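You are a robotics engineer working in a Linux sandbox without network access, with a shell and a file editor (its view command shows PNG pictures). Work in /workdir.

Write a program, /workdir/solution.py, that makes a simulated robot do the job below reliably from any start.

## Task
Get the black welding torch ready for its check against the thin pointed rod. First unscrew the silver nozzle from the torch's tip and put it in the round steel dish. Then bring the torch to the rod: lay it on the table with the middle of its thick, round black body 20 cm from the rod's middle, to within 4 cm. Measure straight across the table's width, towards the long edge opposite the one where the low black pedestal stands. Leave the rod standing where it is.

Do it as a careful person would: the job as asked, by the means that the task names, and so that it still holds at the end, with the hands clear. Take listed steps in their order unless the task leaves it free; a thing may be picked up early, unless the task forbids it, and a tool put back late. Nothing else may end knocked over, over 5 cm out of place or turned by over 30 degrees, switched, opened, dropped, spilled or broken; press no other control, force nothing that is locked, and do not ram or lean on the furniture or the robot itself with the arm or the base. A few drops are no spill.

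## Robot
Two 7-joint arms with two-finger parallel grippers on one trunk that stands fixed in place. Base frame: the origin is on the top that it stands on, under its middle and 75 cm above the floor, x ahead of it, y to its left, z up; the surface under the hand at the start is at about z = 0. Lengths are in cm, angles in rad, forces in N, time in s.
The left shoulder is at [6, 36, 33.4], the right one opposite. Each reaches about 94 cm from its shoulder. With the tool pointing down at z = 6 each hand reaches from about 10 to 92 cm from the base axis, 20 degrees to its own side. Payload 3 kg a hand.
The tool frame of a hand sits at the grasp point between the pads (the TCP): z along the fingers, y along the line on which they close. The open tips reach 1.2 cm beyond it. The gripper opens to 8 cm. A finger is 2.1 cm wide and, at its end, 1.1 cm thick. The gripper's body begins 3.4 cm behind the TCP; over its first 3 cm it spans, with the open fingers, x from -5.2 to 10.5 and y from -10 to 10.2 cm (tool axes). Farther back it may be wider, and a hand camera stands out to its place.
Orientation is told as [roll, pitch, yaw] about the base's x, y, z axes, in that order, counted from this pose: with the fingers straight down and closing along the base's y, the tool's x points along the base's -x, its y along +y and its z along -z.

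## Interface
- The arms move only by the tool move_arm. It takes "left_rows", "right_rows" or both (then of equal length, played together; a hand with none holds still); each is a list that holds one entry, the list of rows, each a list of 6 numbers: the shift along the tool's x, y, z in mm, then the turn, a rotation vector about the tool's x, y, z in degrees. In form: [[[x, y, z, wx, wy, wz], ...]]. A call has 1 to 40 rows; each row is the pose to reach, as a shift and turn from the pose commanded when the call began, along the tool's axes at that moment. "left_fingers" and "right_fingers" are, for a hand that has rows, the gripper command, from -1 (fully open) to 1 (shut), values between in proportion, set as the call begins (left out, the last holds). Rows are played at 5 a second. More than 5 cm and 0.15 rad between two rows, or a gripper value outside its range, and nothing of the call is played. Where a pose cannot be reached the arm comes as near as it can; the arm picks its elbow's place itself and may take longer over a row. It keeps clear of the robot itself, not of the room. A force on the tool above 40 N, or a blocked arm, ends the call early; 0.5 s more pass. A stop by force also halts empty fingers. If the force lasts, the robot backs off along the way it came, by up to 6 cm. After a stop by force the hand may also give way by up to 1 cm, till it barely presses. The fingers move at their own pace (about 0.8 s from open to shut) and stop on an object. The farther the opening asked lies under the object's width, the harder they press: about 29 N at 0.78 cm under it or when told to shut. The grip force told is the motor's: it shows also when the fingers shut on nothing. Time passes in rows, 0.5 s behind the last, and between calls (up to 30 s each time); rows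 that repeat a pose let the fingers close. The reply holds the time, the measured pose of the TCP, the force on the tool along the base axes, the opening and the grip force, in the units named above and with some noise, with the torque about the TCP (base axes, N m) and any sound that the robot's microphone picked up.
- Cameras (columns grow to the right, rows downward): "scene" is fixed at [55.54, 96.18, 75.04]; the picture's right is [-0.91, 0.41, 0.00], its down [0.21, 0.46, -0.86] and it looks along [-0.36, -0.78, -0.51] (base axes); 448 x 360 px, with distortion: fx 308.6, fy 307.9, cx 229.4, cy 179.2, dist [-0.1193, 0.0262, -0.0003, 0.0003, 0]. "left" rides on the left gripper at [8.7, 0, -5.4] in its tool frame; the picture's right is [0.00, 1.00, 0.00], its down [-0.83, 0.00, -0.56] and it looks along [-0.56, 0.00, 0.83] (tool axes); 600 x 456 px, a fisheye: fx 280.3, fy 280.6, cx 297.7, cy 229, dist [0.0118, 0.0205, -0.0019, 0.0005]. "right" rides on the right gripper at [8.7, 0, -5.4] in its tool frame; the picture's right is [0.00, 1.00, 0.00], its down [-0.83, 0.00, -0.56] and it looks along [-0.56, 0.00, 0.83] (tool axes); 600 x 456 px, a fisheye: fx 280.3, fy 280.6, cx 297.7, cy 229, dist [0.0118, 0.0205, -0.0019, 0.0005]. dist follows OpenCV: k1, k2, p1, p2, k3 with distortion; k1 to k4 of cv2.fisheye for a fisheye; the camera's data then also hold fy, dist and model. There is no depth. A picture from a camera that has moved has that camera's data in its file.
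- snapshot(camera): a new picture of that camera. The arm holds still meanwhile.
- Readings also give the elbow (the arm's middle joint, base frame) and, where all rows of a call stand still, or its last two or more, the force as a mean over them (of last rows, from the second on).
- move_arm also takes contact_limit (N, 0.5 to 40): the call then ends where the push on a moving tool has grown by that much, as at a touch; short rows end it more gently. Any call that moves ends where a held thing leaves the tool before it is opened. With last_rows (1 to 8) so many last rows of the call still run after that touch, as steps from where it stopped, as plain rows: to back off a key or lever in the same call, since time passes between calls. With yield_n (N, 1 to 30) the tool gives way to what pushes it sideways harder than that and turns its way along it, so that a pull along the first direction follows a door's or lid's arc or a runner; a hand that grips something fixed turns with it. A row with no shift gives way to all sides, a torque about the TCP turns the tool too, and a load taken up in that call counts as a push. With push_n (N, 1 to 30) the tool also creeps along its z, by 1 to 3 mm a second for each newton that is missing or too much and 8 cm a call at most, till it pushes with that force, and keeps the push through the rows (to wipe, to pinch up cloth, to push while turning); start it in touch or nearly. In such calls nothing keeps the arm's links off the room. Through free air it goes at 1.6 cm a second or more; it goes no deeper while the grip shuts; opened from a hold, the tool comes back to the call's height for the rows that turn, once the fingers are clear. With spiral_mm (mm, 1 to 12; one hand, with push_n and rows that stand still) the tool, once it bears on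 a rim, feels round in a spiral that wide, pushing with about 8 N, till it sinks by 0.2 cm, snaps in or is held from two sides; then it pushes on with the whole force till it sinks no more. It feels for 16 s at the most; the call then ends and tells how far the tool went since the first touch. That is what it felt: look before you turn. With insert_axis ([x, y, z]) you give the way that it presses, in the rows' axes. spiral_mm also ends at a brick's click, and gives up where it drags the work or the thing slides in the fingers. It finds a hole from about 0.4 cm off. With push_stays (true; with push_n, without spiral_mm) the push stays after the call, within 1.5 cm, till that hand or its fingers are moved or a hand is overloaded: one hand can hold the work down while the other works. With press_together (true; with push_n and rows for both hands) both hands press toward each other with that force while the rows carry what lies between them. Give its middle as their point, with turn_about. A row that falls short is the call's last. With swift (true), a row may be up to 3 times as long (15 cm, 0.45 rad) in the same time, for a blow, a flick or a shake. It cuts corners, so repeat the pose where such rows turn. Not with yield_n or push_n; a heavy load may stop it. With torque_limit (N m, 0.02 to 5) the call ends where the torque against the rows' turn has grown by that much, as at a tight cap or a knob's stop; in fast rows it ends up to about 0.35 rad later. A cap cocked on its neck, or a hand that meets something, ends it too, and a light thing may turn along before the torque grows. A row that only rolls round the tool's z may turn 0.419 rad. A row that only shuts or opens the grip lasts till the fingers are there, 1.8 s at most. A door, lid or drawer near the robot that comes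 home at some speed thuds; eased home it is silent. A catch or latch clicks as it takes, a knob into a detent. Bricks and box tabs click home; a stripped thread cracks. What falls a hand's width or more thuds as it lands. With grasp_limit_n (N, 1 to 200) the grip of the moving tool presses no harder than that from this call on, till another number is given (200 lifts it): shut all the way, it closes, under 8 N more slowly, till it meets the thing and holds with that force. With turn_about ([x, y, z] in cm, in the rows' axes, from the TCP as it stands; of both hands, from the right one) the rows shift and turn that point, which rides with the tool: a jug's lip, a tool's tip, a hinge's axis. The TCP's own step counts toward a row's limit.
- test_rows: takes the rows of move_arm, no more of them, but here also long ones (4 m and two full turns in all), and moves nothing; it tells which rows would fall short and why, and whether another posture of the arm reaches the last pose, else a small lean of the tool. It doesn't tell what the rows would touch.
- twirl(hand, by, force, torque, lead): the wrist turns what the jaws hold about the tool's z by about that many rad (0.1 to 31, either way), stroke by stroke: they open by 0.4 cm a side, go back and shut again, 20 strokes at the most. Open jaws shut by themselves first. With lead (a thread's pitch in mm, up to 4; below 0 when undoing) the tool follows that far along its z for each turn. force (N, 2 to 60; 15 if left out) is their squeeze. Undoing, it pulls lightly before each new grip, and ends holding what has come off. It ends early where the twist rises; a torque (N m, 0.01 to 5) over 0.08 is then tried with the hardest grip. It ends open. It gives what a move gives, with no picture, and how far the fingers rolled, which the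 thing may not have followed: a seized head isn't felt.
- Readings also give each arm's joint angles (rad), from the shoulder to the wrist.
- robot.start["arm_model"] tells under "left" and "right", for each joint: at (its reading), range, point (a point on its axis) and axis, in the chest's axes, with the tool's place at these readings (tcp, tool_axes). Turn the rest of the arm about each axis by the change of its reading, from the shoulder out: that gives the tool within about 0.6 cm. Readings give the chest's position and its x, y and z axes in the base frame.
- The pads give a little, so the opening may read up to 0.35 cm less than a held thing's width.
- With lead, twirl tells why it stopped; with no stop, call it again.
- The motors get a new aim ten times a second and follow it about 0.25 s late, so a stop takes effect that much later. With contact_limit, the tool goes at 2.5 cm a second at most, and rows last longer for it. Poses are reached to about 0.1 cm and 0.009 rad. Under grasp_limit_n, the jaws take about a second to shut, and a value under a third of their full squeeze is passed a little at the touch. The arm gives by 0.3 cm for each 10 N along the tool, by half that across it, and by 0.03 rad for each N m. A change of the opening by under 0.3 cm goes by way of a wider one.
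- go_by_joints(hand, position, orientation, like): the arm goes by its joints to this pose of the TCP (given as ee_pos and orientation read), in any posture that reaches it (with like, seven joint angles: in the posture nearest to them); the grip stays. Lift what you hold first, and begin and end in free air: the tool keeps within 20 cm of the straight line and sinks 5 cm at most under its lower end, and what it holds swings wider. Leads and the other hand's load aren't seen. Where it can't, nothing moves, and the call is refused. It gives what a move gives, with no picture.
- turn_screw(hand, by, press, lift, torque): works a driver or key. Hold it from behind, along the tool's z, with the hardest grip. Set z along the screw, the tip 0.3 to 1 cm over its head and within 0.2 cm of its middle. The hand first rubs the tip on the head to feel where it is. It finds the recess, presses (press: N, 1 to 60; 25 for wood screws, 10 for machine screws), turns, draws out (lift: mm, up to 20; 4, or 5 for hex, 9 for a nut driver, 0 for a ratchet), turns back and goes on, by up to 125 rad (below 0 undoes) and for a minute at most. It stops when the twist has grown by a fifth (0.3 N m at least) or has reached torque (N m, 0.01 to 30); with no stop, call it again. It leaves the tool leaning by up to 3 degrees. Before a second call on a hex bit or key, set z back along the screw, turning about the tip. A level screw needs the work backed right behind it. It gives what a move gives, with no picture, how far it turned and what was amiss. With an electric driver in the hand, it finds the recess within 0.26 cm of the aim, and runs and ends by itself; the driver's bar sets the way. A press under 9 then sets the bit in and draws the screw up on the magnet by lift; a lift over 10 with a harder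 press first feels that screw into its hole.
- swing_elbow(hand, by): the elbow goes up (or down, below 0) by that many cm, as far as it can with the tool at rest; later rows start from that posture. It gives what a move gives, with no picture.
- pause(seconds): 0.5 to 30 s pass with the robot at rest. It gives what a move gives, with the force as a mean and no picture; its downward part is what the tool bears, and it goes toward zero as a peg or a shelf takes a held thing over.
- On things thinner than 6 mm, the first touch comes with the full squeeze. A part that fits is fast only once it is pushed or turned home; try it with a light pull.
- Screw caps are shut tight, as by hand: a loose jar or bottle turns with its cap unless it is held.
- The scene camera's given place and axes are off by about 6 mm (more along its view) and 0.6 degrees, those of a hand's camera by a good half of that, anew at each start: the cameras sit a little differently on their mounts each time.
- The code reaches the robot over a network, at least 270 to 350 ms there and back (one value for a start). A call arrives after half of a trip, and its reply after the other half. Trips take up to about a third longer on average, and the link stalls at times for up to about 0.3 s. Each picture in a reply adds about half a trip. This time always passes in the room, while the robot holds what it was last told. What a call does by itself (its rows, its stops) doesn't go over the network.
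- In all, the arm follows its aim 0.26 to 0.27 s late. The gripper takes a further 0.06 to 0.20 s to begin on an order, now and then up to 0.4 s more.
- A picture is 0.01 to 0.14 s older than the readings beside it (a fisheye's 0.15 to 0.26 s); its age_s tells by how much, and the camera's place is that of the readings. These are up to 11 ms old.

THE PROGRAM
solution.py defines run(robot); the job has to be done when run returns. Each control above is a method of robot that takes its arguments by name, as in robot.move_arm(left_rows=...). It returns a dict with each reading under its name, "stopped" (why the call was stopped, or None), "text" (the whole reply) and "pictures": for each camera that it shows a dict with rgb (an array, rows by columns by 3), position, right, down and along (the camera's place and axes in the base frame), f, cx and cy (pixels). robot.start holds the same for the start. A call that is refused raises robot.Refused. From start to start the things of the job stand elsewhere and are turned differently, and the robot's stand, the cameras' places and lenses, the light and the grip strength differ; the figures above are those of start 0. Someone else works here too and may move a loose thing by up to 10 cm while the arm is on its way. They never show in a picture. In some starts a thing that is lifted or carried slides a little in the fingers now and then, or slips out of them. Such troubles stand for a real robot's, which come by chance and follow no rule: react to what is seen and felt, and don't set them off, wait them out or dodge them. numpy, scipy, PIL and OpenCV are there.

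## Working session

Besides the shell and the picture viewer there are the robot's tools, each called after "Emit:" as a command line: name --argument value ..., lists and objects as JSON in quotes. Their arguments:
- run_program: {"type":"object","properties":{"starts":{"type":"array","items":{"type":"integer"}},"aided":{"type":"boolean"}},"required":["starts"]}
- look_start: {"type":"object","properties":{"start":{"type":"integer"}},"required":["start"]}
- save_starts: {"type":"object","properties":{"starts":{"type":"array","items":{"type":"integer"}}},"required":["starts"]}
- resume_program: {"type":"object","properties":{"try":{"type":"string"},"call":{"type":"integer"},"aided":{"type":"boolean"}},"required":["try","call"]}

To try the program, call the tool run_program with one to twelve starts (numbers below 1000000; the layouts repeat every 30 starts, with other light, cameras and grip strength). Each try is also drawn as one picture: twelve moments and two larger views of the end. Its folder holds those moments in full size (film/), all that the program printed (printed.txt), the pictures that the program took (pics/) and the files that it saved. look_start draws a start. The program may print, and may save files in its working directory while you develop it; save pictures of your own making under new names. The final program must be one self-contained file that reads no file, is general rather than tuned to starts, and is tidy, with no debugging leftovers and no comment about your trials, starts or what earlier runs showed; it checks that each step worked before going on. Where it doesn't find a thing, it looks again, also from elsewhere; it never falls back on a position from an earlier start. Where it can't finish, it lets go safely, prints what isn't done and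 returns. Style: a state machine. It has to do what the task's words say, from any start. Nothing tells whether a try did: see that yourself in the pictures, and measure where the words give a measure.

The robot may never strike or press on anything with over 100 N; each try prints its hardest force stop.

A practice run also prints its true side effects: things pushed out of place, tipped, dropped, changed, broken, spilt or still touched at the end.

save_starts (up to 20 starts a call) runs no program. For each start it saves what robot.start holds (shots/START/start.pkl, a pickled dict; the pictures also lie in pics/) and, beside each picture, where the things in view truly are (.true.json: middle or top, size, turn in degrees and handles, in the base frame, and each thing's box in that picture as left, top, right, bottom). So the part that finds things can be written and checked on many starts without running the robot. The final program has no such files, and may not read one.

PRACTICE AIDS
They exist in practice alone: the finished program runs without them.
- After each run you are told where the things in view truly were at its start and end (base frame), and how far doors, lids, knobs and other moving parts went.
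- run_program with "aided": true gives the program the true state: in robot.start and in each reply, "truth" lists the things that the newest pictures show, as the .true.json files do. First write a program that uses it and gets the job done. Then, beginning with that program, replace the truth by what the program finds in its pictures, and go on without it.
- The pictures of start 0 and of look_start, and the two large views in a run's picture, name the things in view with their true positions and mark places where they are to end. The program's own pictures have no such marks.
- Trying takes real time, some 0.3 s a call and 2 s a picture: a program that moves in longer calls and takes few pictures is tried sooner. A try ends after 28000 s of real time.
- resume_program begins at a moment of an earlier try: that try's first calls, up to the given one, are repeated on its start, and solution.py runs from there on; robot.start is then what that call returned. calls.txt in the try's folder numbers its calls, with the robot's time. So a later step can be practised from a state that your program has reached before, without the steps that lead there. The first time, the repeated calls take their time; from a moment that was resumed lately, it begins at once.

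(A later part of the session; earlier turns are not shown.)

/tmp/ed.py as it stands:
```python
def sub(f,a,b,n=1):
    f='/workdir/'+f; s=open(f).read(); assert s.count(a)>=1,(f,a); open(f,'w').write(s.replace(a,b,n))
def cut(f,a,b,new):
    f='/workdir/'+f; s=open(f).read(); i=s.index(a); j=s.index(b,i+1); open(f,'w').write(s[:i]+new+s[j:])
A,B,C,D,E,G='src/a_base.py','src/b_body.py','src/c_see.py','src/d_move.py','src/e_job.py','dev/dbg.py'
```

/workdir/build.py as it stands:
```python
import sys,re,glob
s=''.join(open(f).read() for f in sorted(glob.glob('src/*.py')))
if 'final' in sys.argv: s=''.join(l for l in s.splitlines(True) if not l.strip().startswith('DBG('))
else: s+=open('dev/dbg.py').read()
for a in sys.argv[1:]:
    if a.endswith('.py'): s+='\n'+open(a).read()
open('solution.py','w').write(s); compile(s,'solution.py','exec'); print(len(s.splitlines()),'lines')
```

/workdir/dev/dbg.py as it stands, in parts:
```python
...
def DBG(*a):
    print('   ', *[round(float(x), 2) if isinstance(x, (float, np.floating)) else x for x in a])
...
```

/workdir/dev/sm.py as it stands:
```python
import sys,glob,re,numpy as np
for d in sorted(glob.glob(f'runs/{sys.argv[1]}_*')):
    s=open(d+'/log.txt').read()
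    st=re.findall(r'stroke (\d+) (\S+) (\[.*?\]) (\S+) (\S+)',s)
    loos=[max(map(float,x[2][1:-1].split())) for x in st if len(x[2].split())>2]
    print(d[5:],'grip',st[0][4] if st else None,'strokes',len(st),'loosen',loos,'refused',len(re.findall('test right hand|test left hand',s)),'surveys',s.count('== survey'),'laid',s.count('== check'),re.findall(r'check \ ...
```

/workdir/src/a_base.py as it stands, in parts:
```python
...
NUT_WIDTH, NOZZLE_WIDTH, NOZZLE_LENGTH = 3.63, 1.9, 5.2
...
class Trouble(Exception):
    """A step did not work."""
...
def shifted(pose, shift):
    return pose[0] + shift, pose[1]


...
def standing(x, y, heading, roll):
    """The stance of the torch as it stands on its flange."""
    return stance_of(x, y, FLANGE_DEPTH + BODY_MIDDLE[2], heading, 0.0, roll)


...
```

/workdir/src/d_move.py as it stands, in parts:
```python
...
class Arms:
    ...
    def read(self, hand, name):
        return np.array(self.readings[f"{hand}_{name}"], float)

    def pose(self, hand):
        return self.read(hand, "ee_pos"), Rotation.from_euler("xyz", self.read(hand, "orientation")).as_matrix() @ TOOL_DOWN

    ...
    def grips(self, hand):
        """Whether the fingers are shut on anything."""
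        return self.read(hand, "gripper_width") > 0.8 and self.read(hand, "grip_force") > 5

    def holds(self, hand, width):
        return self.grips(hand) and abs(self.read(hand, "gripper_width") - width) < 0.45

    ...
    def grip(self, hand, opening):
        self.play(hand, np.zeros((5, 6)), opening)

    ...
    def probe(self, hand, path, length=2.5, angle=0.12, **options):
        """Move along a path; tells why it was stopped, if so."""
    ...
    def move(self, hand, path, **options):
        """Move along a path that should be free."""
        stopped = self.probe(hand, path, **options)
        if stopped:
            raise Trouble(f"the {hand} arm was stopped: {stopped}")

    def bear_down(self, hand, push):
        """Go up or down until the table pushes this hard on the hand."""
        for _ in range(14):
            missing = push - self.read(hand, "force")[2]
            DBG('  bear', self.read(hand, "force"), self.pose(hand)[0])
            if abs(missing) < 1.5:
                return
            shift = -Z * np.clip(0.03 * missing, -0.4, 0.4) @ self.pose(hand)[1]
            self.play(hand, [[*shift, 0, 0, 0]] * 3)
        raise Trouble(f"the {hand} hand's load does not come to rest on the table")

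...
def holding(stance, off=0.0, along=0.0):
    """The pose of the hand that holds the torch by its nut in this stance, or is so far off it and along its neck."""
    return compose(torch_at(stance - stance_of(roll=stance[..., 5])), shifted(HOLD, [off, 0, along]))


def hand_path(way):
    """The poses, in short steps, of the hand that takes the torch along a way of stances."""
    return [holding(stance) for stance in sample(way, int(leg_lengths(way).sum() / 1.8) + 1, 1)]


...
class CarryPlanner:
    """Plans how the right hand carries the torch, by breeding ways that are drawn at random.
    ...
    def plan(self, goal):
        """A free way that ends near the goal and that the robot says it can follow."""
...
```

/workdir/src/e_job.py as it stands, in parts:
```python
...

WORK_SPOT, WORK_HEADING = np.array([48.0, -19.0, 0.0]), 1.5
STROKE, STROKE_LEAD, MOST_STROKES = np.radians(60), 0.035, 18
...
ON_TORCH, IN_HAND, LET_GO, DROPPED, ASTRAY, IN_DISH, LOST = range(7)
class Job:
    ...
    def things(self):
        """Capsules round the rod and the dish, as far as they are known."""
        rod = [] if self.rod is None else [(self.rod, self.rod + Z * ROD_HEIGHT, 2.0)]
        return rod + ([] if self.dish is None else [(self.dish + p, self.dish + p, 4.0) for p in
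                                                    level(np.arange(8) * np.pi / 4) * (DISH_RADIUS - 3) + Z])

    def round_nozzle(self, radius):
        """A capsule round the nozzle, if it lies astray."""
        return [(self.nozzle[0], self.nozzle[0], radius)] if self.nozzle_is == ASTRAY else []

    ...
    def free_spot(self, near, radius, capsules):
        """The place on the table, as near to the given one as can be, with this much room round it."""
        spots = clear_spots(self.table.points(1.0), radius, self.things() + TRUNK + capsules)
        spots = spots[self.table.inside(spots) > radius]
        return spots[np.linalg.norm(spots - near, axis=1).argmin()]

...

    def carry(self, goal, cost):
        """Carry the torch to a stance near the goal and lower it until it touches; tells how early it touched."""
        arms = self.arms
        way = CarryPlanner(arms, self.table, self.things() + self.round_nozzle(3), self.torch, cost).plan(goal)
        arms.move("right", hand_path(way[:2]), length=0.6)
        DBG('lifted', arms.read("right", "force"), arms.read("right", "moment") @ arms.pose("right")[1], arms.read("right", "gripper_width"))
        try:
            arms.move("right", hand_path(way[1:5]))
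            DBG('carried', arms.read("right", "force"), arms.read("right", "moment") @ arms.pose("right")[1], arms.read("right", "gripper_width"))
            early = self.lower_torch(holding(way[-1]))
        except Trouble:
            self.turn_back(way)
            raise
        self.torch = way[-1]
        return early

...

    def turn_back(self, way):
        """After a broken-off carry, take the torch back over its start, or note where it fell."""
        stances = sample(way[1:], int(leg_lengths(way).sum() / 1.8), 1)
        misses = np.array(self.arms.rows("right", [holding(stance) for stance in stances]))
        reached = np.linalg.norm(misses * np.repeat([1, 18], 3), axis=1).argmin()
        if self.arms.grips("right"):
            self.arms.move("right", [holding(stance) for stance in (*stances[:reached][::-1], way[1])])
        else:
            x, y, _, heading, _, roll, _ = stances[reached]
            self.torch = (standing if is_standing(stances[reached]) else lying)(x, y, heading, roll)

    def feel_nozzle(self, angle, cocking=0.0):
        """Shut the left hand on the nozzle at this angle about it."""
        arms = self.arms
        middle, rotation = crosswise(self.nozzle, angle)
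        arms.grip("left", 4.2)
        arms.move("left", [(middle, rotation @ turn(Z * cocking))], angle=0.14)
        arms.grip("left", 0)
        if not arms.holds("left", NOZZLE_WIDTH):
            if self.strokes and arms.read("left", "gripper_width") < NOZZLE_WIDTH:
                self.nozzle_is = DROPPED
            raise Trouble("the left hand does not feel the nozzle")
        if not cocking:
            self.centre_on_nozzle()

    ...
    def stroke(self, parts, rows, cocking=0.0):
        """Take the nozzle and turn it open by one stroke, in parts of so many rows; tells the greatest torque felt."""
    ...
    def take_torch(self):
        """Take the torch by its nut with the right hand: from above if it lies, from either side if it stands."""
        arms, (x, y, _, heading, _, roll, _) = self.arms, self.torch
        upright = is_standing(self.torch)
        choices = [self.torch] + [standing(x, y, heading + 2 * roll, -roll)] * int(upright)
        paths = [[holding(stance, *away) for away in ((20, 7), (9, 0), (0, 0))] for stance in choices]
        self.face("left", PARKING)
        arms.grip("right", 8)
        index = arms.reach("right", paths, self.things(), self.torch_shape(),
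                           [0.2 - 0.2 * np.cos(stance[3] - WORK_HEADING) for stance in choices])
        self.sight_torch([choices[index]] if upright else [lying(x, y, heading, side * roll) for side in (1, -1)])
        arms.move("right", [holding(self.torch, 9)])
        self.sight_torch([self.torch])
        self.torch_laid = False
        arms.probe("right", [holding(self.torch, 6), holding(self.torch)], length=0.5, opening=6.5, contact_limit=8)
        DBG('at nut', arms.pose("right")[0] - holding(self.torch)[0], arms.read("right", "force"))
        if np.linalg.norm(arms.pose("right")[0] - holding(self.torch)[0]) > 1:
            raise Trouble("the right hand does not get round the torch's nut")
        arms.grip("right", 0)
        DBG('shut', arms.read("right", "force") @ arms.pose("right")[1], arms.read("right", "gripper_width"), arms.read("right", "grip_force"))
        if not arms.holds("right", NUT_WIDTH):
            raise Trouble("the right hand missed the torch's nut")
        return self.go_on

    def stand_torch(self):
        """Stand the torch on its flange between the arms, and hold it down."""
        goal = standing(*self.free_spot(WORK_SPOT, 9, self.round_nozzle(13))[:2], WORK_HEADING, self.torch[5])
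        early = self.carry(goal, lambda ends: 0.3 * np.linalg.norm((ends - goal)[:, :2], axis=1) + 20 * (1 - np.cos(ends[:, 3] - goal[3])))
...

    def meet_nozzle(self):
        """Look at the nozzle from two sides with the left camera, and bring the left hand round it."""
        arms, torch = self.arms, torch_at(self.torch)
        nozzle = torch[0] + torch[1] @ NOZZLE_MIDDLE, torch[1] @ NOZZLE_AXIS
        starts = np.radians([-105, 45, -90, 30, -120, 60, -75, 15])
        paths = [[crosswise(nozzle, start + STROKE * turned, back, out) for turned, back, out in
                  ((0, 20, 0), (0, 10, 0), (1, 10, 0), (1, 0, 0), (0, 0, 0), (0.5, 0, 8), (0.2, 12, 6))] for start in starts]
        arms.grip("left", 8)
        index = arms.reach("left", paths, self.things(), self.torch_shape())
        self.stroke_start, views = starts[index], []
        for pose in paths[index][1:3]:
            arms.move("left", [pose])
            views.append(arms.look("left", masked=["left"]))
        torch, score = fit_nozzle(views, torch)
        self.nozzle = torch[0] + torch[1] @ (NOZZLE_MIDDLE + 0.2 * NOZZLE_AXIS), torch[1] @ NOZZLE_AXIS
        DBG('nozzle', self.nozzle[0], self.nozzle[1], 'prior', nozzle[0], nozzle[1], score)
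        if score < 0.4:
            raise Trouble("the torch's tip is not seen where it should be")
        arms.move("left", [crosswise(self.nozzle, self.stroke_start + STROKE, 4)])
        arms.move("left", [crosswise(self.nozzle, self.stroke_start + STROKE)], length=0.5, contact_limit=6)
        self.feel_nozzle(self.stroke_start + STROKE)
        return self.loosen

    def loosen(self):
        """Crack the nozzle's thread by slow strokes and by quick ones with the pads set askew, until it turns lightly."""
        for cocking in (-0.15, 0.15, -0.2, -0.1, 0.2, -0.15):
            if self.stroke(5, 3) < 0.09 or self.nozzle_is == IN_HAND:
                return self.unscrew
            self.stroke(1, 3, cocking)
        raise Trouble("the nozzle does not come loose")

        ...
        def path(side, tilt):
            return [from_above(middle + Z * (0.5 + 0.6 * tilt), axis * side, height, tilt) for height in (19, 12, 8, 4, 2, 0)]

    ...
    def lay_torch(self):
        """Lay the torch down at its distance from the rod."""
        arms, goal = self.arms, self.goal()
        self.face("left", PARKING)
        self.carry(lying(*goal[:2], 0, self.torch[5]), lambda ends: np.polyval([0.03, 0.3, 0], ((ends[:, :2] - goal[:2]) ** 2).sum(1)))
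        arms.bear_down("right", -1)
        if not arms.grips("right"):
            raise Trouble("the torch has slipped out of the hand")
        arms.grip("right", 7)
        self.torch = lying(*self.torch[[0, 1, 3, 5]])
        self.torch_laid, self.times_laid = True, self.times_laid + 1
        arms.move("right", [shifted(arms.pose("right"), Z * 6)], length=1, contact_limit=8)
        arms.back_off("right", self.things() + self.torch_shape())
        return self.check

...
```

```bash
cd /workdir && for d in runs/068_* runs/069_* runs/070_*; do echo "$d $(grep -m1 'at nut' $d/log.txt | cut -c1-60) | $(grep -m1 'shut' $d/log.txt| cut -c5-60) | $(grep -m1 'lifted' $d/log.txt| cut -c5-80)| $(grep -m1 'touched' $d/log.txt| cut -c5-70)"; done | sed 's/  */ /g' | cut -c6-260
```

```text
068_start331 at nut [0.02 0.19 0.11] [ 0.6 -0.5 0.6] | shut [-2.58 0.72 -3.08] 3.63 41.4 | lifted [ -0.1 0.5 -13.6] [-0.01 -0.61 -0.02] 3.63| touched [-0.02 0.07 0.02] [ 1.3 -0.4 -12.5] 3.63
068_start332 at nut [-0.04 -0. 0.14] [-0.6 0. -0.9] | shut [-2.86 2.33 -3.72] 3.64 29.7 | lifted [ -0.1 0.1 -12.8] [-0.02 -0.62 -0.01] 3.64| touched [-0.03 -0.02 0.76] [ -0.8 -0.5 -13.5] 3.63
068_start333 at nut [0.08 0.03 0. ] [0.2 0.4 0.4] | shut [-2.59 1.57 -3.12] 3.64 35.2 | lifted [ -0.3 -0.7 -13.1] [-0.02 -0.62 -0.04] 3.64| touched [-0.09 -0.04 -0.05] [ 0.2 0.3 -13.1] 3.64
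068_start334 at nut [-0.19 -0.05 -0.07] [-0.1 1.2 1. ] | shut [-3.91 -0.41 -2.54] 3.61 24.7 | lifted [ 0.2 -0.1 -12.6] [-0.03 -0.63 -0.01] 3.61| touched [-0. 0.05 0.2 ] [ -0.1 0.3 -12.8] 3.65
068_start335 at nut [0.04 0.08 0.04] [ 0. -0.2 0.1] | shut [-3.14 -0.79 -2.5 ] 3.62 44.3 | lifted [ 0.6 0.1 -12.6] [-0.05 -0.66 -0.02] 3.62| touched [-0.06 0.14 -0.11] [ -0.2 -0.4 -12.8] 3.62
068_start336 at nut [-0.01 0.09 -0.14] [0.5 0.2 0.5] | shut [ 0.21 4.49 -3.18] 3.65 25.5 | lifted [ -0.2 -0.1 -13.3] [-0.05 -0.62 -0.01] 3.65| touched [-0.02 -0.04 -0.12] [ 0. 0.3 -12.9] 3.65
068_start337 at nut [ 0.07 -0.07 0.02] [-0.8 0.8 0.5] | shut [-3.4 0.94 -3.3 ] 3.62 42.2 | lifted [ -0.2 -0.6 -13.2] [-0.04 -0.62 -0.02] 3.62| touched [-0.11 0.02 -0.06] [ 0.6 0.4 -12.3] 3.62
068_start338 at nut [-0.18 0.16 0.01] [-0.2 0.7 -0.6] | shut [0.4 0.19 0.24] 3.62 42.3 | lifted [ -0.2 0.5 -13.1] [-0.02 -0.61 -0.05] 3.62| touched [-0.07 -0. 0.04] [ -0.2 -0.6 -13.4] 3.62
068_start339 at nut [-0.05 0.11 0.06] [-0.6 -0.7 0. ] | shut [-3.4 0.58 -3.19] 3.65 26.7 | lifted [ -0.6 0.6 -12.9] [-0.05 -0.68 -0.02] 3.65| touched [-0.16 0.09 -0.04] [ 0.3 0. -12.8] 3.64
068_start340 at nut [-0.02 0.1 0.08] [-0.5 -0.1 0. ] | shut [-3.59 2.3 -3.85] 3.63 44.0 | lifted [ -0.3 1.1 -12.8] [-0.02 -0.62 0.01] 3.63| touched [-0. 0.2 -0.01] [ 0.2 0.6 -12.4] 3.63
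068_start341 at nut [ 0. 0.11 -0.04] [-0.9 -0.2 0.6] | shut [-3.46 1.78 -3.86] 3.64 36.6 | lifted [ 0.4 1. -12.8] [-0.01 -0.61 0.01] 3.64| touched [-0.04 0.05 -0.12] [ -0.5 -0.9 -12.3] 3.64
068_start342 at nut [0.02 0.07 0.05] [-0.5 0.4 0.2] | shut [-3.43 1.26 -2.63] 3.64 37.9 | lifted [ -0.5 0.2 -13.1] [-0.03 -0.65 -0.04] 3.64| touched [-0.1 -0.1 -0.11] [ 0.4 -0.3 -12.6] 3.64
069_start11 at nut [-0.01 0.06 0. ] [0.1 0.5 0.4] | shut [-1.48 -1.91 -1.38] 3.6 37.3 | lifted [ 0.3 -0.2 -13.1] [-0.01 -0.63 0.03] 3.6| touched [ 0.02 0.02 -0.05] [ 0.3 -0.8 -12.2] 3.6
069_start203 at nut [ 0.04 -0.04 0.08] [0.4 0.4 0.1] | shut [-0.25 2.06 -0.49] 5.33 24.6 | lifted [ -0.5 -0.9 -13. ] [-0.04 -0.59 -0.01] 3.62| touched [-0.06 0.01 -0.11] [ -1.1 0.3 -12.6] 3.62
069_start335 at nut [ 0.02 0.16 -0.01] [-0.2 0.5 -0.6] | shut [-2.12 0.02 -0.74] 3.65 43.7 | lifted [ 0.7 0.4 -13.3] [-0.03 -0.63 -0.03] 3.65| touched [-0.18 0.21 -0.05] [ -0.3 0.5 -12.3] 3.65
069_start8 at nut [ 0.06 0.05 -0.03] [ 0.5 -0.4 -1. ] | shut [-2.53 2.31 -1.38] 3.63 23.4 | lifted [ -0.6 -0.1 -13.5] [-0.03 -0.6 -0. ] 3.63| touched [-0.09 0.13 -0.08] [ -1.1 0.5 -12.6] 3.61
070_start344 at nut [ 0. -0.03 -0.01] [ 0.2 -0.5 0.7] | shut [-1.33 -0.55 -2.05] 3.61 42.8 | lifted [ 0.8 -0.2 -12.8] [ 0.01 -0.61 0.01] 3.61| touched [-0.1 0.04 0.09] [ -0.3 0.3 -13.1] 3.62
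070_start345 at nut [-0.09 -0. -0.09] [0.4 0.4 0.6] | shut [-0.14 1.99 -1.22] 3.64 24.3 | lifted [ 1.2 0.1 -13.2] [-0.01 -0.65 0. ] 3.64| touched [ 0. 0.02 -0.19] [ 0.5 -0.3 -13. ] 3.64
070_start346 at nut [-0.14 -0.17 0.22] [-0.2 0. 0.5] | shut [-1.45 -2.51 -0.4 ] 3.61 28.6 | lifted [ -0.3 0.8 -12.9] [-0.04 -0.64 -0.05] 3.61| touched [0.09 0.01 0.56] [ -1.3 -0.1 -12.9] 3.61
070_start347 at nut [-0.17 0.07 0. ] [ 0.4 -0.8 0. ] | shut [-1.69 1.73 -1.98] 3.64 26.9 | lifted [ -1.2 -0.1 -12.8] [-0.05 -0.63 -0.05] 3.64| touched [-0.08 0.02 -0.25] [ 0.5 -0.4 -12. ] 3.6
070_start348 at nut [-0.1 0.06 -0.06] [ 0.1 -0.1 -0.1] | shut [-0.54 -2.48 -0.1 ] 3.65 28.8 | lifted [ 0.4 0.7 -12.3] [ 0. -0.63 -0.04] 3.65| touched [-0.13 0.02 -0.21] [ -0.3 1. -12.3] 3.65
070_start349 at nut [-0.01 0.03 0.21] [ 0.1 0. -0.6] | shut [1.54 1.45 1.29] 3.64 28.0 | lifted [ -1. 0.1 -12. ] [-0.03 -0.6 0.01] 3.64| touched [ 0.04 0.08 -0.01] [ 0.1 0.1 -12.8] 3.64
070_start350 at nut [-0.02 0.09 0.11] [-0.3 0.6 -0.8] | shut [-0.15 2.39 -0.95] 3.63 24.7 | lifted [ 0.2 -0.7 -13.8] [-0.03 -0.67 0. ] 3.63| touched [ 0.02 -0.01 -0.01] [ 0.6 0.1 -12.8] 3.63
```

```bash
cd /workdir && cp -r src /tmp/src_bak4 && python3 - <<'EOF'
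exec(open('/tmp/ed.py').read())
cut(E,'''        self.torch_laid = False
        arms.probe("right", [holding(self.torch, 6)''','''    def meet_nozzle''','''        self.torch_laid = False
        self.grip_nut([holding(self.torch, 6), holding(self.torch)], 6.5)
        return self.go_on

    def stand_torch(self):
        """Stand the torch on its flange between the arms, let it settle, and hold it down."""
        goal = standing(*self.free_spot(WORK_SPOT, 9, self.round_nozzle(13))[:2], WORK_HEADING, self.torch[5])
        self.carry(goal, lambda ends: 0.3 * np.linalg.norm((ends - goal)[:, :2], axis=1) + 20 * (1 - np.cos(ends[:, 3] - goal[3])))
        self.arms.grip("right", NUT_WIDTH + 1.6)
        self.grip_nut([holding(self.torch)], NUT_WIDTH + 1.6)
        self.arms.bear_down("right", HOLD_DOWN)
        return self.meet_nozzle if self.nozzle_is == ON_TORCH else self.survey

''')
cut(E,'''    def carry(self, goal, cost):''','''    def turn_back''','''    def grip_nut(self, path, opening):
        """Bring the right hand round the torch's nut along this path, and shut it."""
        arms = self.arms
        arms.probe("right", path, length=0.5, opening=opening, contact_limit=8)
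        DBG('at nut', arms.pose("right")[0] - path[-1][0], arms.read("right", "force"))
        if np.linalg.norm(arms.pose("right")[0] - path[-1][0]) > 1:
            raise Trouble("the right hand does not get round the torch's nut")
        arms.grip("right", 0)
        DBG('shut', arms.read("right", "force") @ arms.pose("right")[1], arms.read("right", "gripper_width"), arms.read("right", "grip_force"))
        if not arms.holds("right", NUT_WIDTH):
            raise Trouble("the right hand missed the torch's nut")

    def carry(self, goal, cost):
        """Carry the torch to a stance near the goal, and lower it until the table bears it."""
        arms = self.arms
        way = CarryPlanner(arms, self.table, self.things() + self.round_nozzle(3), self.torch, cost).plan(goal)
        arms.move("right", hand_path(way[:2]), length=0.6)
        DBG('lifted', arms.read("right", "force"), arms.read("right", "moment") @ arms.pose("right")[1], arms.read("right", "gripper_width"))
        try:
            arms.move("right", hand_path(way[1:5]))
            DBG('carried', arms.read("right", "force"), arms.read("right", "moment") @ arms.pose("right")[1], arms.read("right", "gripper_width"))
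            self.lower_torch(holding(way[-1]))
        except Trouble:
            self.turn_back(way)
            raise
        self.torch = way[-1]
        arms.bear_down("right", -1)
        if not arms.grips("right"):
            raise Trouble("the torch has slipped out of the hand")

    def lower_torch(self, end):
        """Lower the torch until it touches, near the hand's end pose."""
        for limit in (7, 10):
            self.arms.probe("right", [shifted(end, Z), shifted(end, -2.5 * Z)], length=0.3, contact_limit=limit)
            DBG('touched', self.arms.pose("right")[0] - end[0], self.arms.read("right", "force"), self.arms.read("right", "gripper_width"))
            if not self.arms.grips("right"):
                raise Trouble("the torch has slipped out of the hand")
            if self.arms.pose("right")[0][2] < end[0][2] + 2:
                return
        raise Trouble("the torch does not get down to the table")

''')
sub(E,'''        arms.bear_down("right", -1)
        if not arms.grips("right"):
            raise Trouble("the torch has slipped out of the hand")
        arms.grip("right", 7)''','''        arms.grip("right", 7)''')
sub(E,'''            self.stroke(1, 3, cocking)
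''','''            self.stroke(1, 3, cocking)
''')
sub(E,'''        arms.grip("left", 4.2)
        arms.move("left", [(middle''','''        arms.grip("left", 4.2)
        arms.bear_down("right", HOLD_DOWN)
        arms.move("left", [(middle''')
sub(E,'''WORK_SPOT, WORK_HEADING = np.array([48.0, -19.0, 0.0]), 1.5''','''WORK_SPOT, WORK_HEADING, HOLD_DOWN = np.array([48.0, -19.0, 0.0]), 1.5, 5.0''')
sub(D,'''            DBG('  bear', self.read(hand, "force"), self.pose(hand)[0])
            if abs(missing) < 1.5:
                return
''','''            if abs(missing) < 2:
                return
            DBG('  bear', self.read(hand, "force"), self.pose(hand)[0])
''')
EOF
python3 build.py
```

```text
1373 lines
```

Emit:
run_program --starts '[346,332,351,353,354,355,356,357,358]' --aided true

```text
start 346: the program ran to its end; ended at 372 s after 154 calls; force stops 0; side effects: none; picture: runs/071_start346/film.png
truly, at the start (base frame, cm): welding torch middle [51.9, -31.4, 3.9], turned -19.0 degrees; gas nozzle middle [47.4, -15.9, 1.1], turned -19.0 degrees; steel parts dish middle [28.5, 28.7, 2.1], turned 125.0 degrees; welding table top top [30.0, 5.0, 0.0], turned -90.0 degrees; thin pointed rod middle [40.2, -8.2, 6.9], turned -78.0 degrees
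truly, at the end (base frame, cm): welding torch middle [26.4, -1.4, 3.8], turned -61.0 degrees; gas nozzle middle [27.2, 32.1, 2.4], turned 105.0 degrees; steel parts dish middle [28.5, 28.7, 2.1], turned 125.0 degrees; welding table top top [30.0, 5.0, 0.0], turned -90.0 degrees; thin pointed rod middle [40.2, -8.2, 6.9], turned -78.0 degrees; contact tip middle [26.4, 27.2, 1.7], turned -130.0 degrees; contact tip middle [27.8, 28.2, 1.7], turned -135.0 degrees; contact tip middle [29.2, 29.2, 1.7], turned -140.0 degrees; contact tip middle [30.5, 29.9, 1.7], turned -141.0 degrees
    check [20.46 -8.17  4.9   1.23  1.76  1.42  0.  ] [40.01 -8.05  0.  ] 0.53

start 332: the program ran to its end; ended at 489 s after 194 calls; force stops 0; side effects: none; picture: runs/071_start332/film.png
truly, at the start (base frame, cm): welding torch middle [51.9, -26.4, 3.9], turned -19.0 degrees; gas nozzle middle [47.4, -10.9, 1.1], turned -19.0 degrees; steel parts dish middle [49.1, 41.7, 2.1], turned 82.0 degrees; welding table top top [30.0, 10.0, 0.0], turned -90.0 degrees; contact tip middle [51.6, 41.4, 1.7], turned 172.0 degrees; thin pointed rod middle [33.1, -3.0, 6.9], turned -78.0 degrees; contact tip middle [49.9, 41.6, 1.7], turned 177.0 degrees; contact tip middle [48.2, 41.8, 1.7], turned -178.0 degrees; contact tip middle [46.5, 42.1, 1.7], turned -173.0 degrees
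truly, at the end (base frame, cm): welding torch middle [19.4, 2.7, 3.8], turned -55.0 degrees; gas nozzle middle [50.7, 44.6, 2.4], turned 58.0 degrees; steel parts dish middle [49.1, 41.7, 2.1], turned 82.0 degrees; welding table top top [30.0, 10.0, 0.0], turned -90.0 degrees; thin pointed rod middle [33.1, -3.0, 6.9], turned -78.0 degrees; contact tip middle [46.5, 42.1, 1.7], turned -173.0 degrees; contact tip middle [48.2, 41.8, 1.7], turned -178.0 degrees; contact tip middle [49.8, 41.5, 1.7], turned 177.0 degrees
Trouble: the torch does not get down to the table
    check [14.09 -4.87  4.9   1.33  1.76  1.42  0.  ] [33.12 -3.28  0.  ] 1.93

start 351: the program ran to its end; ended at 365 s after 151 calls; force stops 0; side effects: none; picture: runs/071_start351/film.png
truly, at the start (base frame, cm): welding torch middle [51.9, -26.4, 3.9], turned -19.0 degrees; gas nozzle middle [47.4, -10.9, 1.1], turned -19.0 degrees; steel parts dish middle [59.5, 38.5, 2.1], turned 75.0 degrees; welding table top top [30.0, 10.0, 0.0], turned -90.0 degrees; thin pointed rod middle [39.1, 3.7, 6.9], turned -78.0 degrees; contact tip middle [61.9, 37.8, 1.7], turned 165.0 degrees; contact tip middle [60.3, 38.3, 1.7], turned 170.0 degrees; contact tip middle [58.6, 38.7, 1.7], turned 175.0 degrees; contact tip middle [57.0, 39.2, 1.7], turned 180.0 degrees
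truly, at the end (base frame, cm): welding torch middle [18.1, -5.7, 3.8], turned 152.0 degrees; gas nozzle middle [59.4, 35.6, 2.4], turned -106.0 degrees; steel parts dish middle [59.5, 38.5, 2.1], turned 75.0 degrees; welding table top top [30.0, 10.0, 0.0], turned -90.0 degrees; thin pointed rod middle [39.1, 3.7, 6.9], turned -78.0 degrees; contact tip middle [57.0, 39.2, 1.7], turned 180.0 degrees; contact tip middle [58.6, 38.7, 1.7], turned 175.0 degrees; contact tip middle [60.3, 38.3, 1.7], turned 170.0 degrees; contact tip middle [61.9, 37.8, 1.7], turned 165.0 degrees
    check [19.64  3.64  4.9  -1.35  1.76  1.42  0.  ] [39.07  3.8   0.  ] 0.68

start 353: the program ran to its end; ended at 395 s after 171 calls; force stops 0; side effects: none; picture: runs/071_start353/film.png
truly, at the start (base frame, cm): welding torch middle [51.9, -21.4, 3.9], turned -19.0 degrees; gas nozzle middle [47.4, -5.9, 1.1], turned -19.0 degrees; steel parts dish middle [52.6, 44.2, 2.1], turned 24.0 degrees; welding table top top [30.0, 15.0, 0.0], turned -90.0 degrees; thin pointed rod middle [41.8, 9.3, 6.9], turned -78.0 degrees; contact tip middle [53.6, 41.9, 1.7], turned 114.0 degrees; contact tip middle [52.9, 43.5, 1.7], turned 119.0 degrees; contact tip middle [52.2, 45.0, 1.7], turned 124.0 degrees; contact tip middle [51.6, 46.6, 1.7], turned 129.0 degrees
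truly, at the end (base frame, cm): welding torch middle [28.7, 20.2, 4.6], turned -52.0 degrees; gas nozzle middle [56.8, 45.1, 2.4], turned 1.0 degrees; steel parts dish middle [52.6, 44.2, 2.1], turned 24.0 degrees; welding table top top [30.0, 15.0, 0.0], turned -90.0 degrees; contact tip middle [52.9, 43.5, 1.7], turned 119.0 degrees; contact tip middle [53.6, 41.9, 1.7], turned 114.0 degrees; contact tip middle [52.2, 45.0, 1.7], turned 124.0 degrees; contact tip middle [51.6, 46.6, 1.7], turned 129.0 degrees
    SOUND 132 heard: thud
Trouble: the right arm was stopped: stopped in row 12 (right hand): the held thing left the tool; the commande
Trouble: the right arm finds no free way
Trouble: the right arm finds no free way
Trouble: the right arm finds no free way
Not done: the torch does not lie at its place by the rod.

start 354: the program ran to its end; ended at 480 s after 199 calls; force stops 1, the hardest at 40 N; side effects: none; picture: runs/071_start354/film.png
truly, at the start (base frame, cm): welding torch middle [51.9, -21.4, 3.9], turned -19.0 degrees; gas nozzle middle [47.4, -5.9, 1.1], turned -19.0 degrees; steel parts dish middle [41.7, 41.3, 2.1], turned 141.0 degrees; welding table top top [30.0, 15.0, 0.0], turned -90.0 degrees; thin pointed rod middle [44.2, 11.0, 6.9], turned -78.0 degrees; contact tip middle [40.1, 39.3, 1.7], turned -114.0 degrees; contact tip middle [41.1, 40.6, 1.7], turned -119.0 degrees; contact tip middle [42.2, 41.9, 1.7], turned -124.0 degrees; contact tip middle [43.2, 43.2, 1.7], turned -129.0 degrees
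truly, at the end (base frame, cm): welding torch middle [24.1, 1.4, 4.6], turned 157.0 degrees; gas nozzle middle [43.4, 38.7, 2.4], turned -41.0 degrees; steel parts dish middle [41.7, 41.3, 2.1], turned 141.0 degrees; welding table top top [30.0, 15.0, 0.0], turned -90.0 degrees; thin pointed rod middle [44.2, 11.0, 6.9], turned -78.0 degrees; contact tip middle [41.1, 40.6, 1.7], turned -119.0 degrees; contact tip middle [42.2, 41.9, 1.7], turned -124.0 degrees; contact tip middle [40.1, 39.3, 1.7], turned -114.0 degrees; contact tip middle [43.2, 43.2, 1.7], turned -129.0 degrees
Trouble: the left hand was stopped in a stroke
    check [24.42 10.47  4.9  -1.25  1.76  1.42  0.  ] [43.91 10.78  0.  ] 0.55

start 355: the program ran to its end; ended at 348 s after 147 calls; force stops 0; side effects: none; picture: runs/071_start355/film.png
truly, at the start (base frame, cm): welding torch middle [51.9, -26.4, 3.9], turned -19.0 degrees; gas nozzle middle [47.4, -10.9, 1.1], turned -19.0 degrees; steel parts dish middle [56.0, 44.9, 2.1], turned 119.0 degrees; welding table top top [30.0, 10.0, 0.0], turned -90.0 degrees; thin pointed rod middle [47.7, 5.0, 6.9], turned -78.0 degrees; contact tip middle [53.7, 43.6, 1.7], turned -136.0 degrees; contact tip middle [55.2, 44.5, 1.7], turned -141.0 degrees; contact tip middle [56.7, 45.3, 1.7], turned -146.0 degrees; contact tip middle [58.2, 46.1, 1.7], turned -151.0 degrees
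truly, at the end (base frame, cm): welding torch middle [31.3, 13.4, 3.8], turned -46.0 degrees; gas nozzle middle [58.1, 42.0, 2.4], turned -60.0 degrees; steel parts dish middle [56.0, 44.9, 2.1], turned 119.0 degrees; welding table top top [30.0, 10.0, 0.0], turned -90.0 degrees; thin pointed rod middle [47.7, 5.0, 6.9], turned -78.0 degrees
    check [27.4   4.86  4.9   1.49  1.76  1.42  0.  ] [47.74  4.75  0.  ] 0.31

start 356: the program ran to its end; ended at 418 s after 181 calls; force stops 0; side effects: none; picture: runs/071_start356/film.png
truly, at the start (base frame, cm): welding torch middle [51.9, -26.4, 3.9], turned -19.0 degrees; gas nozzle middle [47.4, -10.9, 1.1], turned -19.0 degrees; steel parts dish middle [49.2, 33.1, 2.1], turned 77.0 degrees; welding table top top [30.0, 10.0, 0.0], turned -90.0 degrees; contact tip middle [51.6, 32.5, 1.7], turned 167.0 degrees; contact tip middle [50.0, 32.9, 1.7], turned 172.0 degrees; contact tip middle [48.3, 33.3, 1.7], turned 177.0 degrees; contact tip middle [46.7, 33.7, 1.7], turned -178.0 degrees; thin pointed rod middle [28.8, 6.1, 6.9], turned -78.0 degrees
truly, at the end (base frame, cm): welding torch middle [12.5, -1.1, 3.8], turned -177.0 degrees; gas nozzle middle [50.1, 35.3, 2.4], turned 77.0 degrees; steel parts dish middle [49.2, 33.1, 2.1], turned 77.0 degrees; welding table top top [30.0, 10.0, 0.0], turned -90.0 degrees; contact tip middle [51.5, 32.1, 1.7], turned 167.0 degrees; contact tip middle [50.0, 32.9, 1.7], turned 172.0 degrees; contact tip middle [48.2, 32.9, 1.7], turned 178.0 degrees; contact tip middle [46.7, 33.7, 1.7], turned -178.0 degrees
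    check [ 9.09  7.26  4.9  -0.79  1.76  1.42  0.  ] [28.4   5.28  0.  ] 1.02

start 357: the program ran to its end; ended at 363 s after 152 calls; force stops 0; side effects: none; picture: runs/071_start357/film.png
truly, at the start (base frame, cm): welding torch middle [51.9, -31.4, 3.9], turned -19.0 degrees; gas nozzle middle [47.4, -15.9, 1.1], turned -19.0 degrees; steel parts dish middle [42.5, 14.2, 2.1], turned 14.0 degrees; welding table top top [30.0, 5.0, 0.0], turned -90.0 degrees; thin pointed rod middle [35.4, -7.8, 6.9], turned -78.0 degrees; contact tip middle [43.1, 11.8, 1.7], turned 104.0 degrees; contact tip middle [42.7, 13.4, 1.7], turned 108.0 degrees; contact tip middle [42.3, 15.1, 1.7], turned 113.0 degrees; contact tip middle [41.9, 16.7, 1.7], turned 118.0 degrees
truly, at the end (base frame, cm): welding torch middle [21.6, 0.3, 3.8], turned -60.0 degrees; gas nozzle middle [45.3, 15.4, 2.4], turned 16.0 degrees; steel parts dish middle [42.5, 14.2, 2.1], turned 13.0 degrees; welding table top top [30.0, 5.0, 0.0], turned -90.0 degrees; thin pointed rod middle [35.4, -7.8, 6.9], turned -78.0 degrees; contact tip middle [43.1, 11.8, 1.7], turned 103.0 degrees; contact tip middle [42.7, 13.4, 1.7], turned 108.0 degrees; contact tip middle [42.3, 15.1, 1.7], turned 113.0 degrees; contact tip middle [41.9, 16.7, 1.7], turned 118.0 degrees
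    check [15.73 -6.68  4.9   1.24  1.76  1.42  0.  ] [35.34 -7.73  0.  ] 0.94

start 358: the program ran to its end; ended at 381 s after 162 calls; force stops 0; side effects: none; picture: runs/071_start358/film.png
truly, at the start (base frame, cm): welding torch middle [51.9, -21.4, 3.9], turned -19.0 degrees; gas nozzle middle [47.4, -5.9, 1.1], turned -19.0 degrees; steel parts dish middle [59.0, 38.2, 2.1], turned -2.0 degrees; welding table top top [30.0, 15.0, 0.0], turned -90.0 degrees; contact tip middle [58.9, 35.7, 1.7], turned 88.0 degrees; contact tip middle [59.0, 37.4, 1.7], turned 93.0 degrees; contact tip middle [59.0, 39.1, 1.7], turned 98.0 degrees; contact tip middle [59.1, 40.8, 1.7], turned 103.0 degrees; thin pointed rod middle [29.8, 11.4, 6.9], turned -78.0 degrees
truly, at the end (base frame, cm): welding torch middle [13.3, 3.0, 3.8], turned -175.0 degrees; gas nozzle middle [61.8, 37.9, 2.4], turned -5.0 degrees; steel parts dish middle [59.0, 38.2, 2.1], turned -2.0 degrees; welding table top top [30.0, 15.0, 0.0], turned -90.0 degrees; thin pointed rod middle [29.8, 11.4, 6.9], turned -78.0 degrees; contact tip middle [59.0, 37.4, 1.7], turned 93.0 degrees; contact tip middle [59.0, 39.1, 1.7], turned 98.0 degrees; contact tip middle [58.9, 35.7, 1.7], turned 88.0 degrees; contact tip middle [59.1, 40.8, 1.7], turned 103.0 degrees
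    check [ 9.55 11.23  4.9  -0.77  1.76  1.42  0.  ] [29.78 12.27  0.  ] 0.44
```

```bash
cd /workdir && python3 dev/sm.py 071 | cut -c1-200; echo; echo 332; grep -v "^    *reach\|fit \|carry \|test \|pull\|stroke\|drawn" runs/071_start332/log.txt | sed -n '5,80p' | cut -c1-150
```

```text
071_start332 grip 29.9 strokes 14 loosen [0.28, -0.0] refused 0 surveys 3 laid 1 ['1.93'] ['the torch does not get down to the table']
071_start346 grip 29.1 strokes 15 loosen [0.35, 0.05] refused 0 surveys 2 laid 1 ['0.53'] []
071_start351 grip 20.9 strokes 14 loosen [0.15, 0.02] refused 0 surveys 2 laid 1 ['0.68'] []
071_start353 grip 19.9 strokes 13 loosen [0.29, 0.02] refused 0 surveys 5 laid 0 [] ['the right arm was stopped: stopped in row 12 (right hand): the held thing left the tool; the commanded pose is now
071_start354 grip 37.7 strokes 13 loosen [0.34, 0.02, 0.03] refused 0 surveys 3 laid 1 ['0.55'] ['the left hand was stopped in a stroke']
071_start355 grip 20.8 strokes 14 loosen [0.23, 0.02] refused 0 surveys 2 laid 1 ['0.31'] []
071_start356 grip 26.5 strokes 16 loosen [0.31, 0.01] refused 0 surveys 3 laid 1 ['1.02'] []
071_start357 grip 30.0 strokes 14 loosen [0.35, 0.04] refused 0 surveys 2 laid 1 ['0.94'] []
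071_start358 grip 21.1 strokes 15 loosen [0.36, 0.02] refused 0 surveys 2 laid 1 ['0.44'] []

332
    mount [ 0.38  0.15 -0.33] 0.6
    mount [ 0.53  0.19 -0.34] 0.58
== survey call 0 t 0.0
    table 0.69 982.0 0.0
== take_torch call 9 t 12.2
    sight [ 52.03 -35.74   4.9    1.96   1.76   1.42   0.  ] 0.68 moved [ 0.12  0.08  0.   -0.  ]
    sight [ 51.96 -35.65   4.9    1.96   1.76   1.42   0.  ] 0.54 moved [-0.07  0.09  0.    0.  ]
    at nut [-0.07  0.07  0.17] [-0.7 -0.3  1.1]
    shut [-2.71 -1.62 -2.14] 3.59 29.8
== stand_torch call 17 t 39.9
    lifted [  0.6   0.1 -12.5] [-0.04 -0.63 -0.05] 3.59
    carried [  0.3   0.  -12.2] [-0.02  0.11  0.03] 3.59
    stop 21 move_arm stopped in row 18 (right hand): the force on the tool changed by as much as was asked; the
    touched [-0.08  0.02  0.54] [ -0.6   0.2 -13.9] 3.59
      bear [ -0.6   0.2 -13.9] [ 47.93 -18.99  13.79]
    at nut [ 0.04 -0.06 -0.3 ] [-0.1 -0.3  0.2]
    shut [-0.65  4.49 -1.77] 3.61 29.8
      bear [-4.5 -1.1  1.5] [ 47.89 -19.05  12.95]
== meet_nozzle call 26 t 77.3
      TRUE welding torch [ 51.4 -18.4  14.8] -10.0 43
      TRUE gas nozzle [ 53.3 -18.7  31.1] -10.0 43
    nozzle [ 53.28 -18.74  31.02] [ 0.68 -0.1   0.73] prior [ 52.9  -19.83  31.31] [ 0.64 -0.11  0.76] 0.81
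== loosen call 37 t 98.5
      bear [-4.4  0.3  3. ] [ 48.02 -19.06  12.9 ]
== unscrew call 58 t 137.8
      bear [-2.3 -1.4  2.5] [ 48.03 -19.06  12.88]
      bear [-5.6 -1.5  8.3] [ 48.04 -19.07  12.88]
      bear [-5.7  0.2  8.9] [ 48.04 -19.07  12.88]
      bear [-2.7  0.2  0.9] [ 48.09 -19.03  12.9 ]
      bear [-0.4 -2.2  2.6] [ 48.09 -19.    12.87]
      bear [3.2 3.3 2.6] [ 48.09 -19.01  12.87]
      bear [3.5 3.  7. ] [ 48.09 -19.01  12.87]
      bear [3.9 2.1 2.9] [ 48.09 -19.01  12.87]
      bear [-0.3  3.5  8.1] [ 48.09 -19.02  12.87]
      bear [0.4 1.  1.8] [ 48.08 -19.02  12.87]
      bear [4.  0.8 2.2] [ 48.14 -19.19  12.84]
      bear [ 2.8 -1.6  8.5] [ 48.14 -19.19  12.84]
== place_nozzle call 131 t 292.5
      TRUE gas nozzle [48.9 41.5 23.8] 46.0 90
    dish [49.25 41.6   0.  ] [49.09 41.34  0.  ]
    copper 356.51 0.03 0.13
      TRUE gas nozzle [50.7 44.  11.5] 56.0 90
    dish [49.2  41.45  0.  ] [49.25 41.6   0.  ]
    in dish [-0.14  0.26 -0.21] [ 0.4 -0.2  0.6]
      TRUE gas nozzle [50.7 44.6  2.4] 58.0 90
      in dish [50.85 44.6   2.4   2.55] 0.63 2
== survey call 143 t 315.1
== lay_torch call 148 t 323.0
    lifted [  0.3   0.1 -11.8] [-0.03  0.15 -0.  ] 3.61
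    carried [ -0.4  -0.3 -11.7] [ 0.02 -0.74  0.  ] 3.61
    stop 154 move_arm stopped in row 8 (right hand): the force on the tool changed by as much as was asked; the 
    touched [ 0.52 -0.28  2.31] [  0.1   0.1 -10.9] 3.61
    stop 155 move_arm stopped in row 3 (right hand): the force on the tool changed by as much as was asked; the 
    touched [ 0.49 -0.19  2.29] [ 0.9  1.  -8.7] 3.61
Trouble: the torch does not get down to the table
== recover call 157 t 375.5
    stop 159 move_arm stopped in row 11 (right hand): the force on the tool changed by as much as was asked; the
      bear [  0.8   1.1 -11.8] [ 47.93 -19.08  13.72]
    back off right [1.9, 3.5, 22.7, 111.4]
== survey call 163 t 392.9
== take_torch call 172 t 407.1
    sight [ 48.26 -18.38   6.65   2.13   0.     1.42   0.  ] 0.71 moved [-0.04  0.38  0.    0.41]
    sight [ 48.03 -17.79   6.65   2.85   0.     1.42   0.  ] 0.65 moved [-0.23  0.59  0.    1.14]
    at nut [ 0.   -0.02  0.27] [-0.6 -3.2 -0.8]
    shut [ 1.04  0.   -1.14] 3.63 29.7
== lay_torch call 180 t 433.4
    lifted [ -0.9  -1.1 -11.6] [-0.   -0.03  0.  ] 3.63
    carried [  0.    0.2 -12.2] [-0.02 -0.88 -0.01] 3.55
    stop 185 move_arm stopped in row 20 (right hand): the force on the tool changed by as much as was asked; the
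    touched [ 0.01  0.01 -0.23] [ 0.4  0.2 -9.5] 3.55
      bear [ 0.4  0.2 -9.5] [15.65  2.8   3.43]
      bear [-1.5  2.  -4.3] [15.64  2.78  3.38]
    back off right [0.2, 0.1, 0.2, 0.1]
== check call 191 t 486.9
      TRUE welding torch [19.4  2.7  3.8] -55.0 92
    sight [14.09 -4.87  4.9   1.33  1.76  1.42  0.  ] 0.65 moved [ 0.11 -1.4   0.    0.02]
```

```bash
cd /workdir && echo 353; awk '/== lay_torch/{f=1} f' runs/071_start353/log.txt | grep -v "^    *reach\|fit " | head -50 | cut -c1-220; echo 354;  awk '/== stand_torch/{f=1} f' runs/071_start354/log.txt | grep -v "^    *reach\|fit \|carry \|test " | head -60 | cut -c1-170
```

```text
353
== lay_torch call 127 t 280.6
    carry [[39.2, -12.3, 10.5, 1.9, 0.9], [21.7, 1.8, 10.5, 1.5, 1.1], [21.3, 6.9, 8.5, 1.3, 1.8]] [22.13  9.3   4.9   1.2   1.76  1.42  0.  ] score -3.0 296
    test every row is i h
    lifted [ -0.2  -0.7 -12.1] [0.01 0.03 0.01] 3.65
    stop 131 move_arm stopped in row 34 (left hand): the arm was blocked (arm near the other arm); the commanded
    stop 132 move_arm stopped in row 12 (right hand): the held thing left the tool; the commanded pose is now th
    SOUND 132 heard: thud
Trouble: the right arm was stopped: stopped in row 12 (right hand): the held thing left the tool; the commanded pose is now the measured one
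== recover call 132 t 311.6
    back off right [0.0, 0.0, 0.0, 0.0]
    test every row is i h
== survey call 136 t 322.4
      TRUE welding torch [28.7 20.2  4.6] -52.0 82
== take_torch call 145 t 335.1
    no way [-0.15 -0.15 -0.15] [-6.2  -6.06 -5.91] [-6.32 -6.2  -6.06]
Trouble: the right arm finds no free way
== recover call 147 t 345.2
== survey call 148 t 347.6
== take_torch call 157 t 360.0
    no way [-0.16 -0.16 -0.14] [-4.36 -4.35 -4.32] [-5.98 -5.92 -5.63]
Trouble: the right arm finds no free way
== recover call 159 t 370.1
== survey call 160 t 372.4
== take_torch call 169 t 385.3
    no way [-0.17 -0.16 -0.16] [-5.77 -5.26 -5.12] [-6.34 -6.34 -5.77]
Trouble: the right arm finds no free way
== give_up call 171 t 394.8
Not done: the torch does not lie at its place by the rod.
354
== stand_torch call 17 t 37.7
    lifted [  0.2   0.5 -12.2] [-0.01 -0.65  0.01] 3.66
    carried [ -0.1  -0.2 -11.8] [ 0.03  0.01 -0.01] 3.65
    stop 21 move_arm stopped in row 16 (right hand): the force on the tool changed by as much as was asked; the
    touched [-0.06  0.03 -0.25] [ -1.3   0.  -13. ] 3.65
      bear [ -1.3   0.  -13. ] [ 47.97 -18.94  13.  ]
    at nut [ 0.09 -0.05 -0.25] [0.8 0.1 0.2]
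    shut [-0.4   3.7  -0.29] 3.6 37.7
      bear [-3.7  0.   0.5] [ 48.03 -18.97  12.99]
      bear [-6.2 -0.5  8.8] [ 48.02 -18.99  12.99]
== meet_nozzle call 27 t 76.6
      TRUE welding torch [ 51.5 -19.3  14.8] -10.0 42
      TRUE gas nozzle [ 53.3 -19.6  31.1] -10.0 42
    nozzle [ 53.18 -19.58  31.04] [ 0.66 -0.09  0.75] prior [ 52.91 -19.77  31.31] [ 0.64 -0.11  0.76] 0.79
      pull -1.2 [-0.01 -0.02  0.15] 1.85
== loosen call 38 t 97.6
      pull -0.0 [ 0.04  0.01 -0.07] 1.84
      stroke 0 0.0 [ 0.34  0.23  0.02 -0.05 -0.02] 2.6 37.7
      pull 2.9 [ 0.02 -0.13  0.23] 1.85
      stroke 1 -0.15 [-0.02] 0.6 38.0
      bear [-0.9  0.1  0.2] [ 48.1  -19.02  12.97]
      pull -2.9 [ 0.01  0.03 -0.07] 1.83
      stroke 2 0.0 [-0.    0.01  0.02 -0.01  0.02] 4.7 38.5
      pull -0.8 [-0.02  0.05  0.15] 1.83
== unscrew call 59 t 135.4
      pull 2.8 [-0.    0.01 -0.16] 1.86
      stroke 3 0.0 [-0.] 6.1 38.3
      pull 1.7 [-0.    0.    0.25] 1.86
      pull -1.0 [ 0.02  0.04 -0.21] 1.89
      stroke 4 0.0 [-0.06] 6.5 38.4
      pull -0.9 [0.06 0.14 0.14] 1.88
      pull -2.1 [-0.01  0.03 -0.15] 1.85
      stroke 5 0.0 [0.] 8.1 38.2
      pull -0.6 [-0.    0.09  0.17] 1.85
      bear [-2.2 -0.9  7.7] [ 48.08 -19.02  12.93]
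      bear [1.1 1.5 2.4] [ 48.07 -19.02  12.93]
      pull 3.4 [-0.01 -0.03 -0.16] 1.86
      stroke 6 0.0 [0.] 6.2 38.1
      pull 0.3 [-0.    0.    0.05] 1.86
      pull -2.7 [ 0.    0.04 -0.06] 1.85
      stroke 7 0.0 [-0.03] 6.3 38.2
      pull -2.9 [0.03 0.18 0.16] 1.85
      drawn -7.23
      pull -2.7 [ 0.    0.01 -0.05] 1.87
      stroke 8 0.0 [-0.01] 5.8 38.6
      pull -2.1 [0.01 0.02 0.19] 1.87
      drawn -5.9
      pull 3.4 [-0.01 -0.   -0.11] 1.9
      stroke 9 0.0 [-0.02] 4.8 37.9
      pull 2.9 [0.02 0.04 0.17] 1.86
      drawn -2.74
      pull 3.6 [-0.   -0.02 -0.08] 1.86
      stroke 10 0.0 [-0.05] 5.2 38.5
      pull 4.5 [0.05 0.05 0.13] 1.86
      drawn -1.35
      drawn -7.66
      pull -1.8 [-0.01 -0.01  0.04] 1.85
      stroke 11 0.0 [0.02] 7.2 38.3
      pull -5.8 [-0.02  0.04  0.27] 1.85
      drawn -12.64
```

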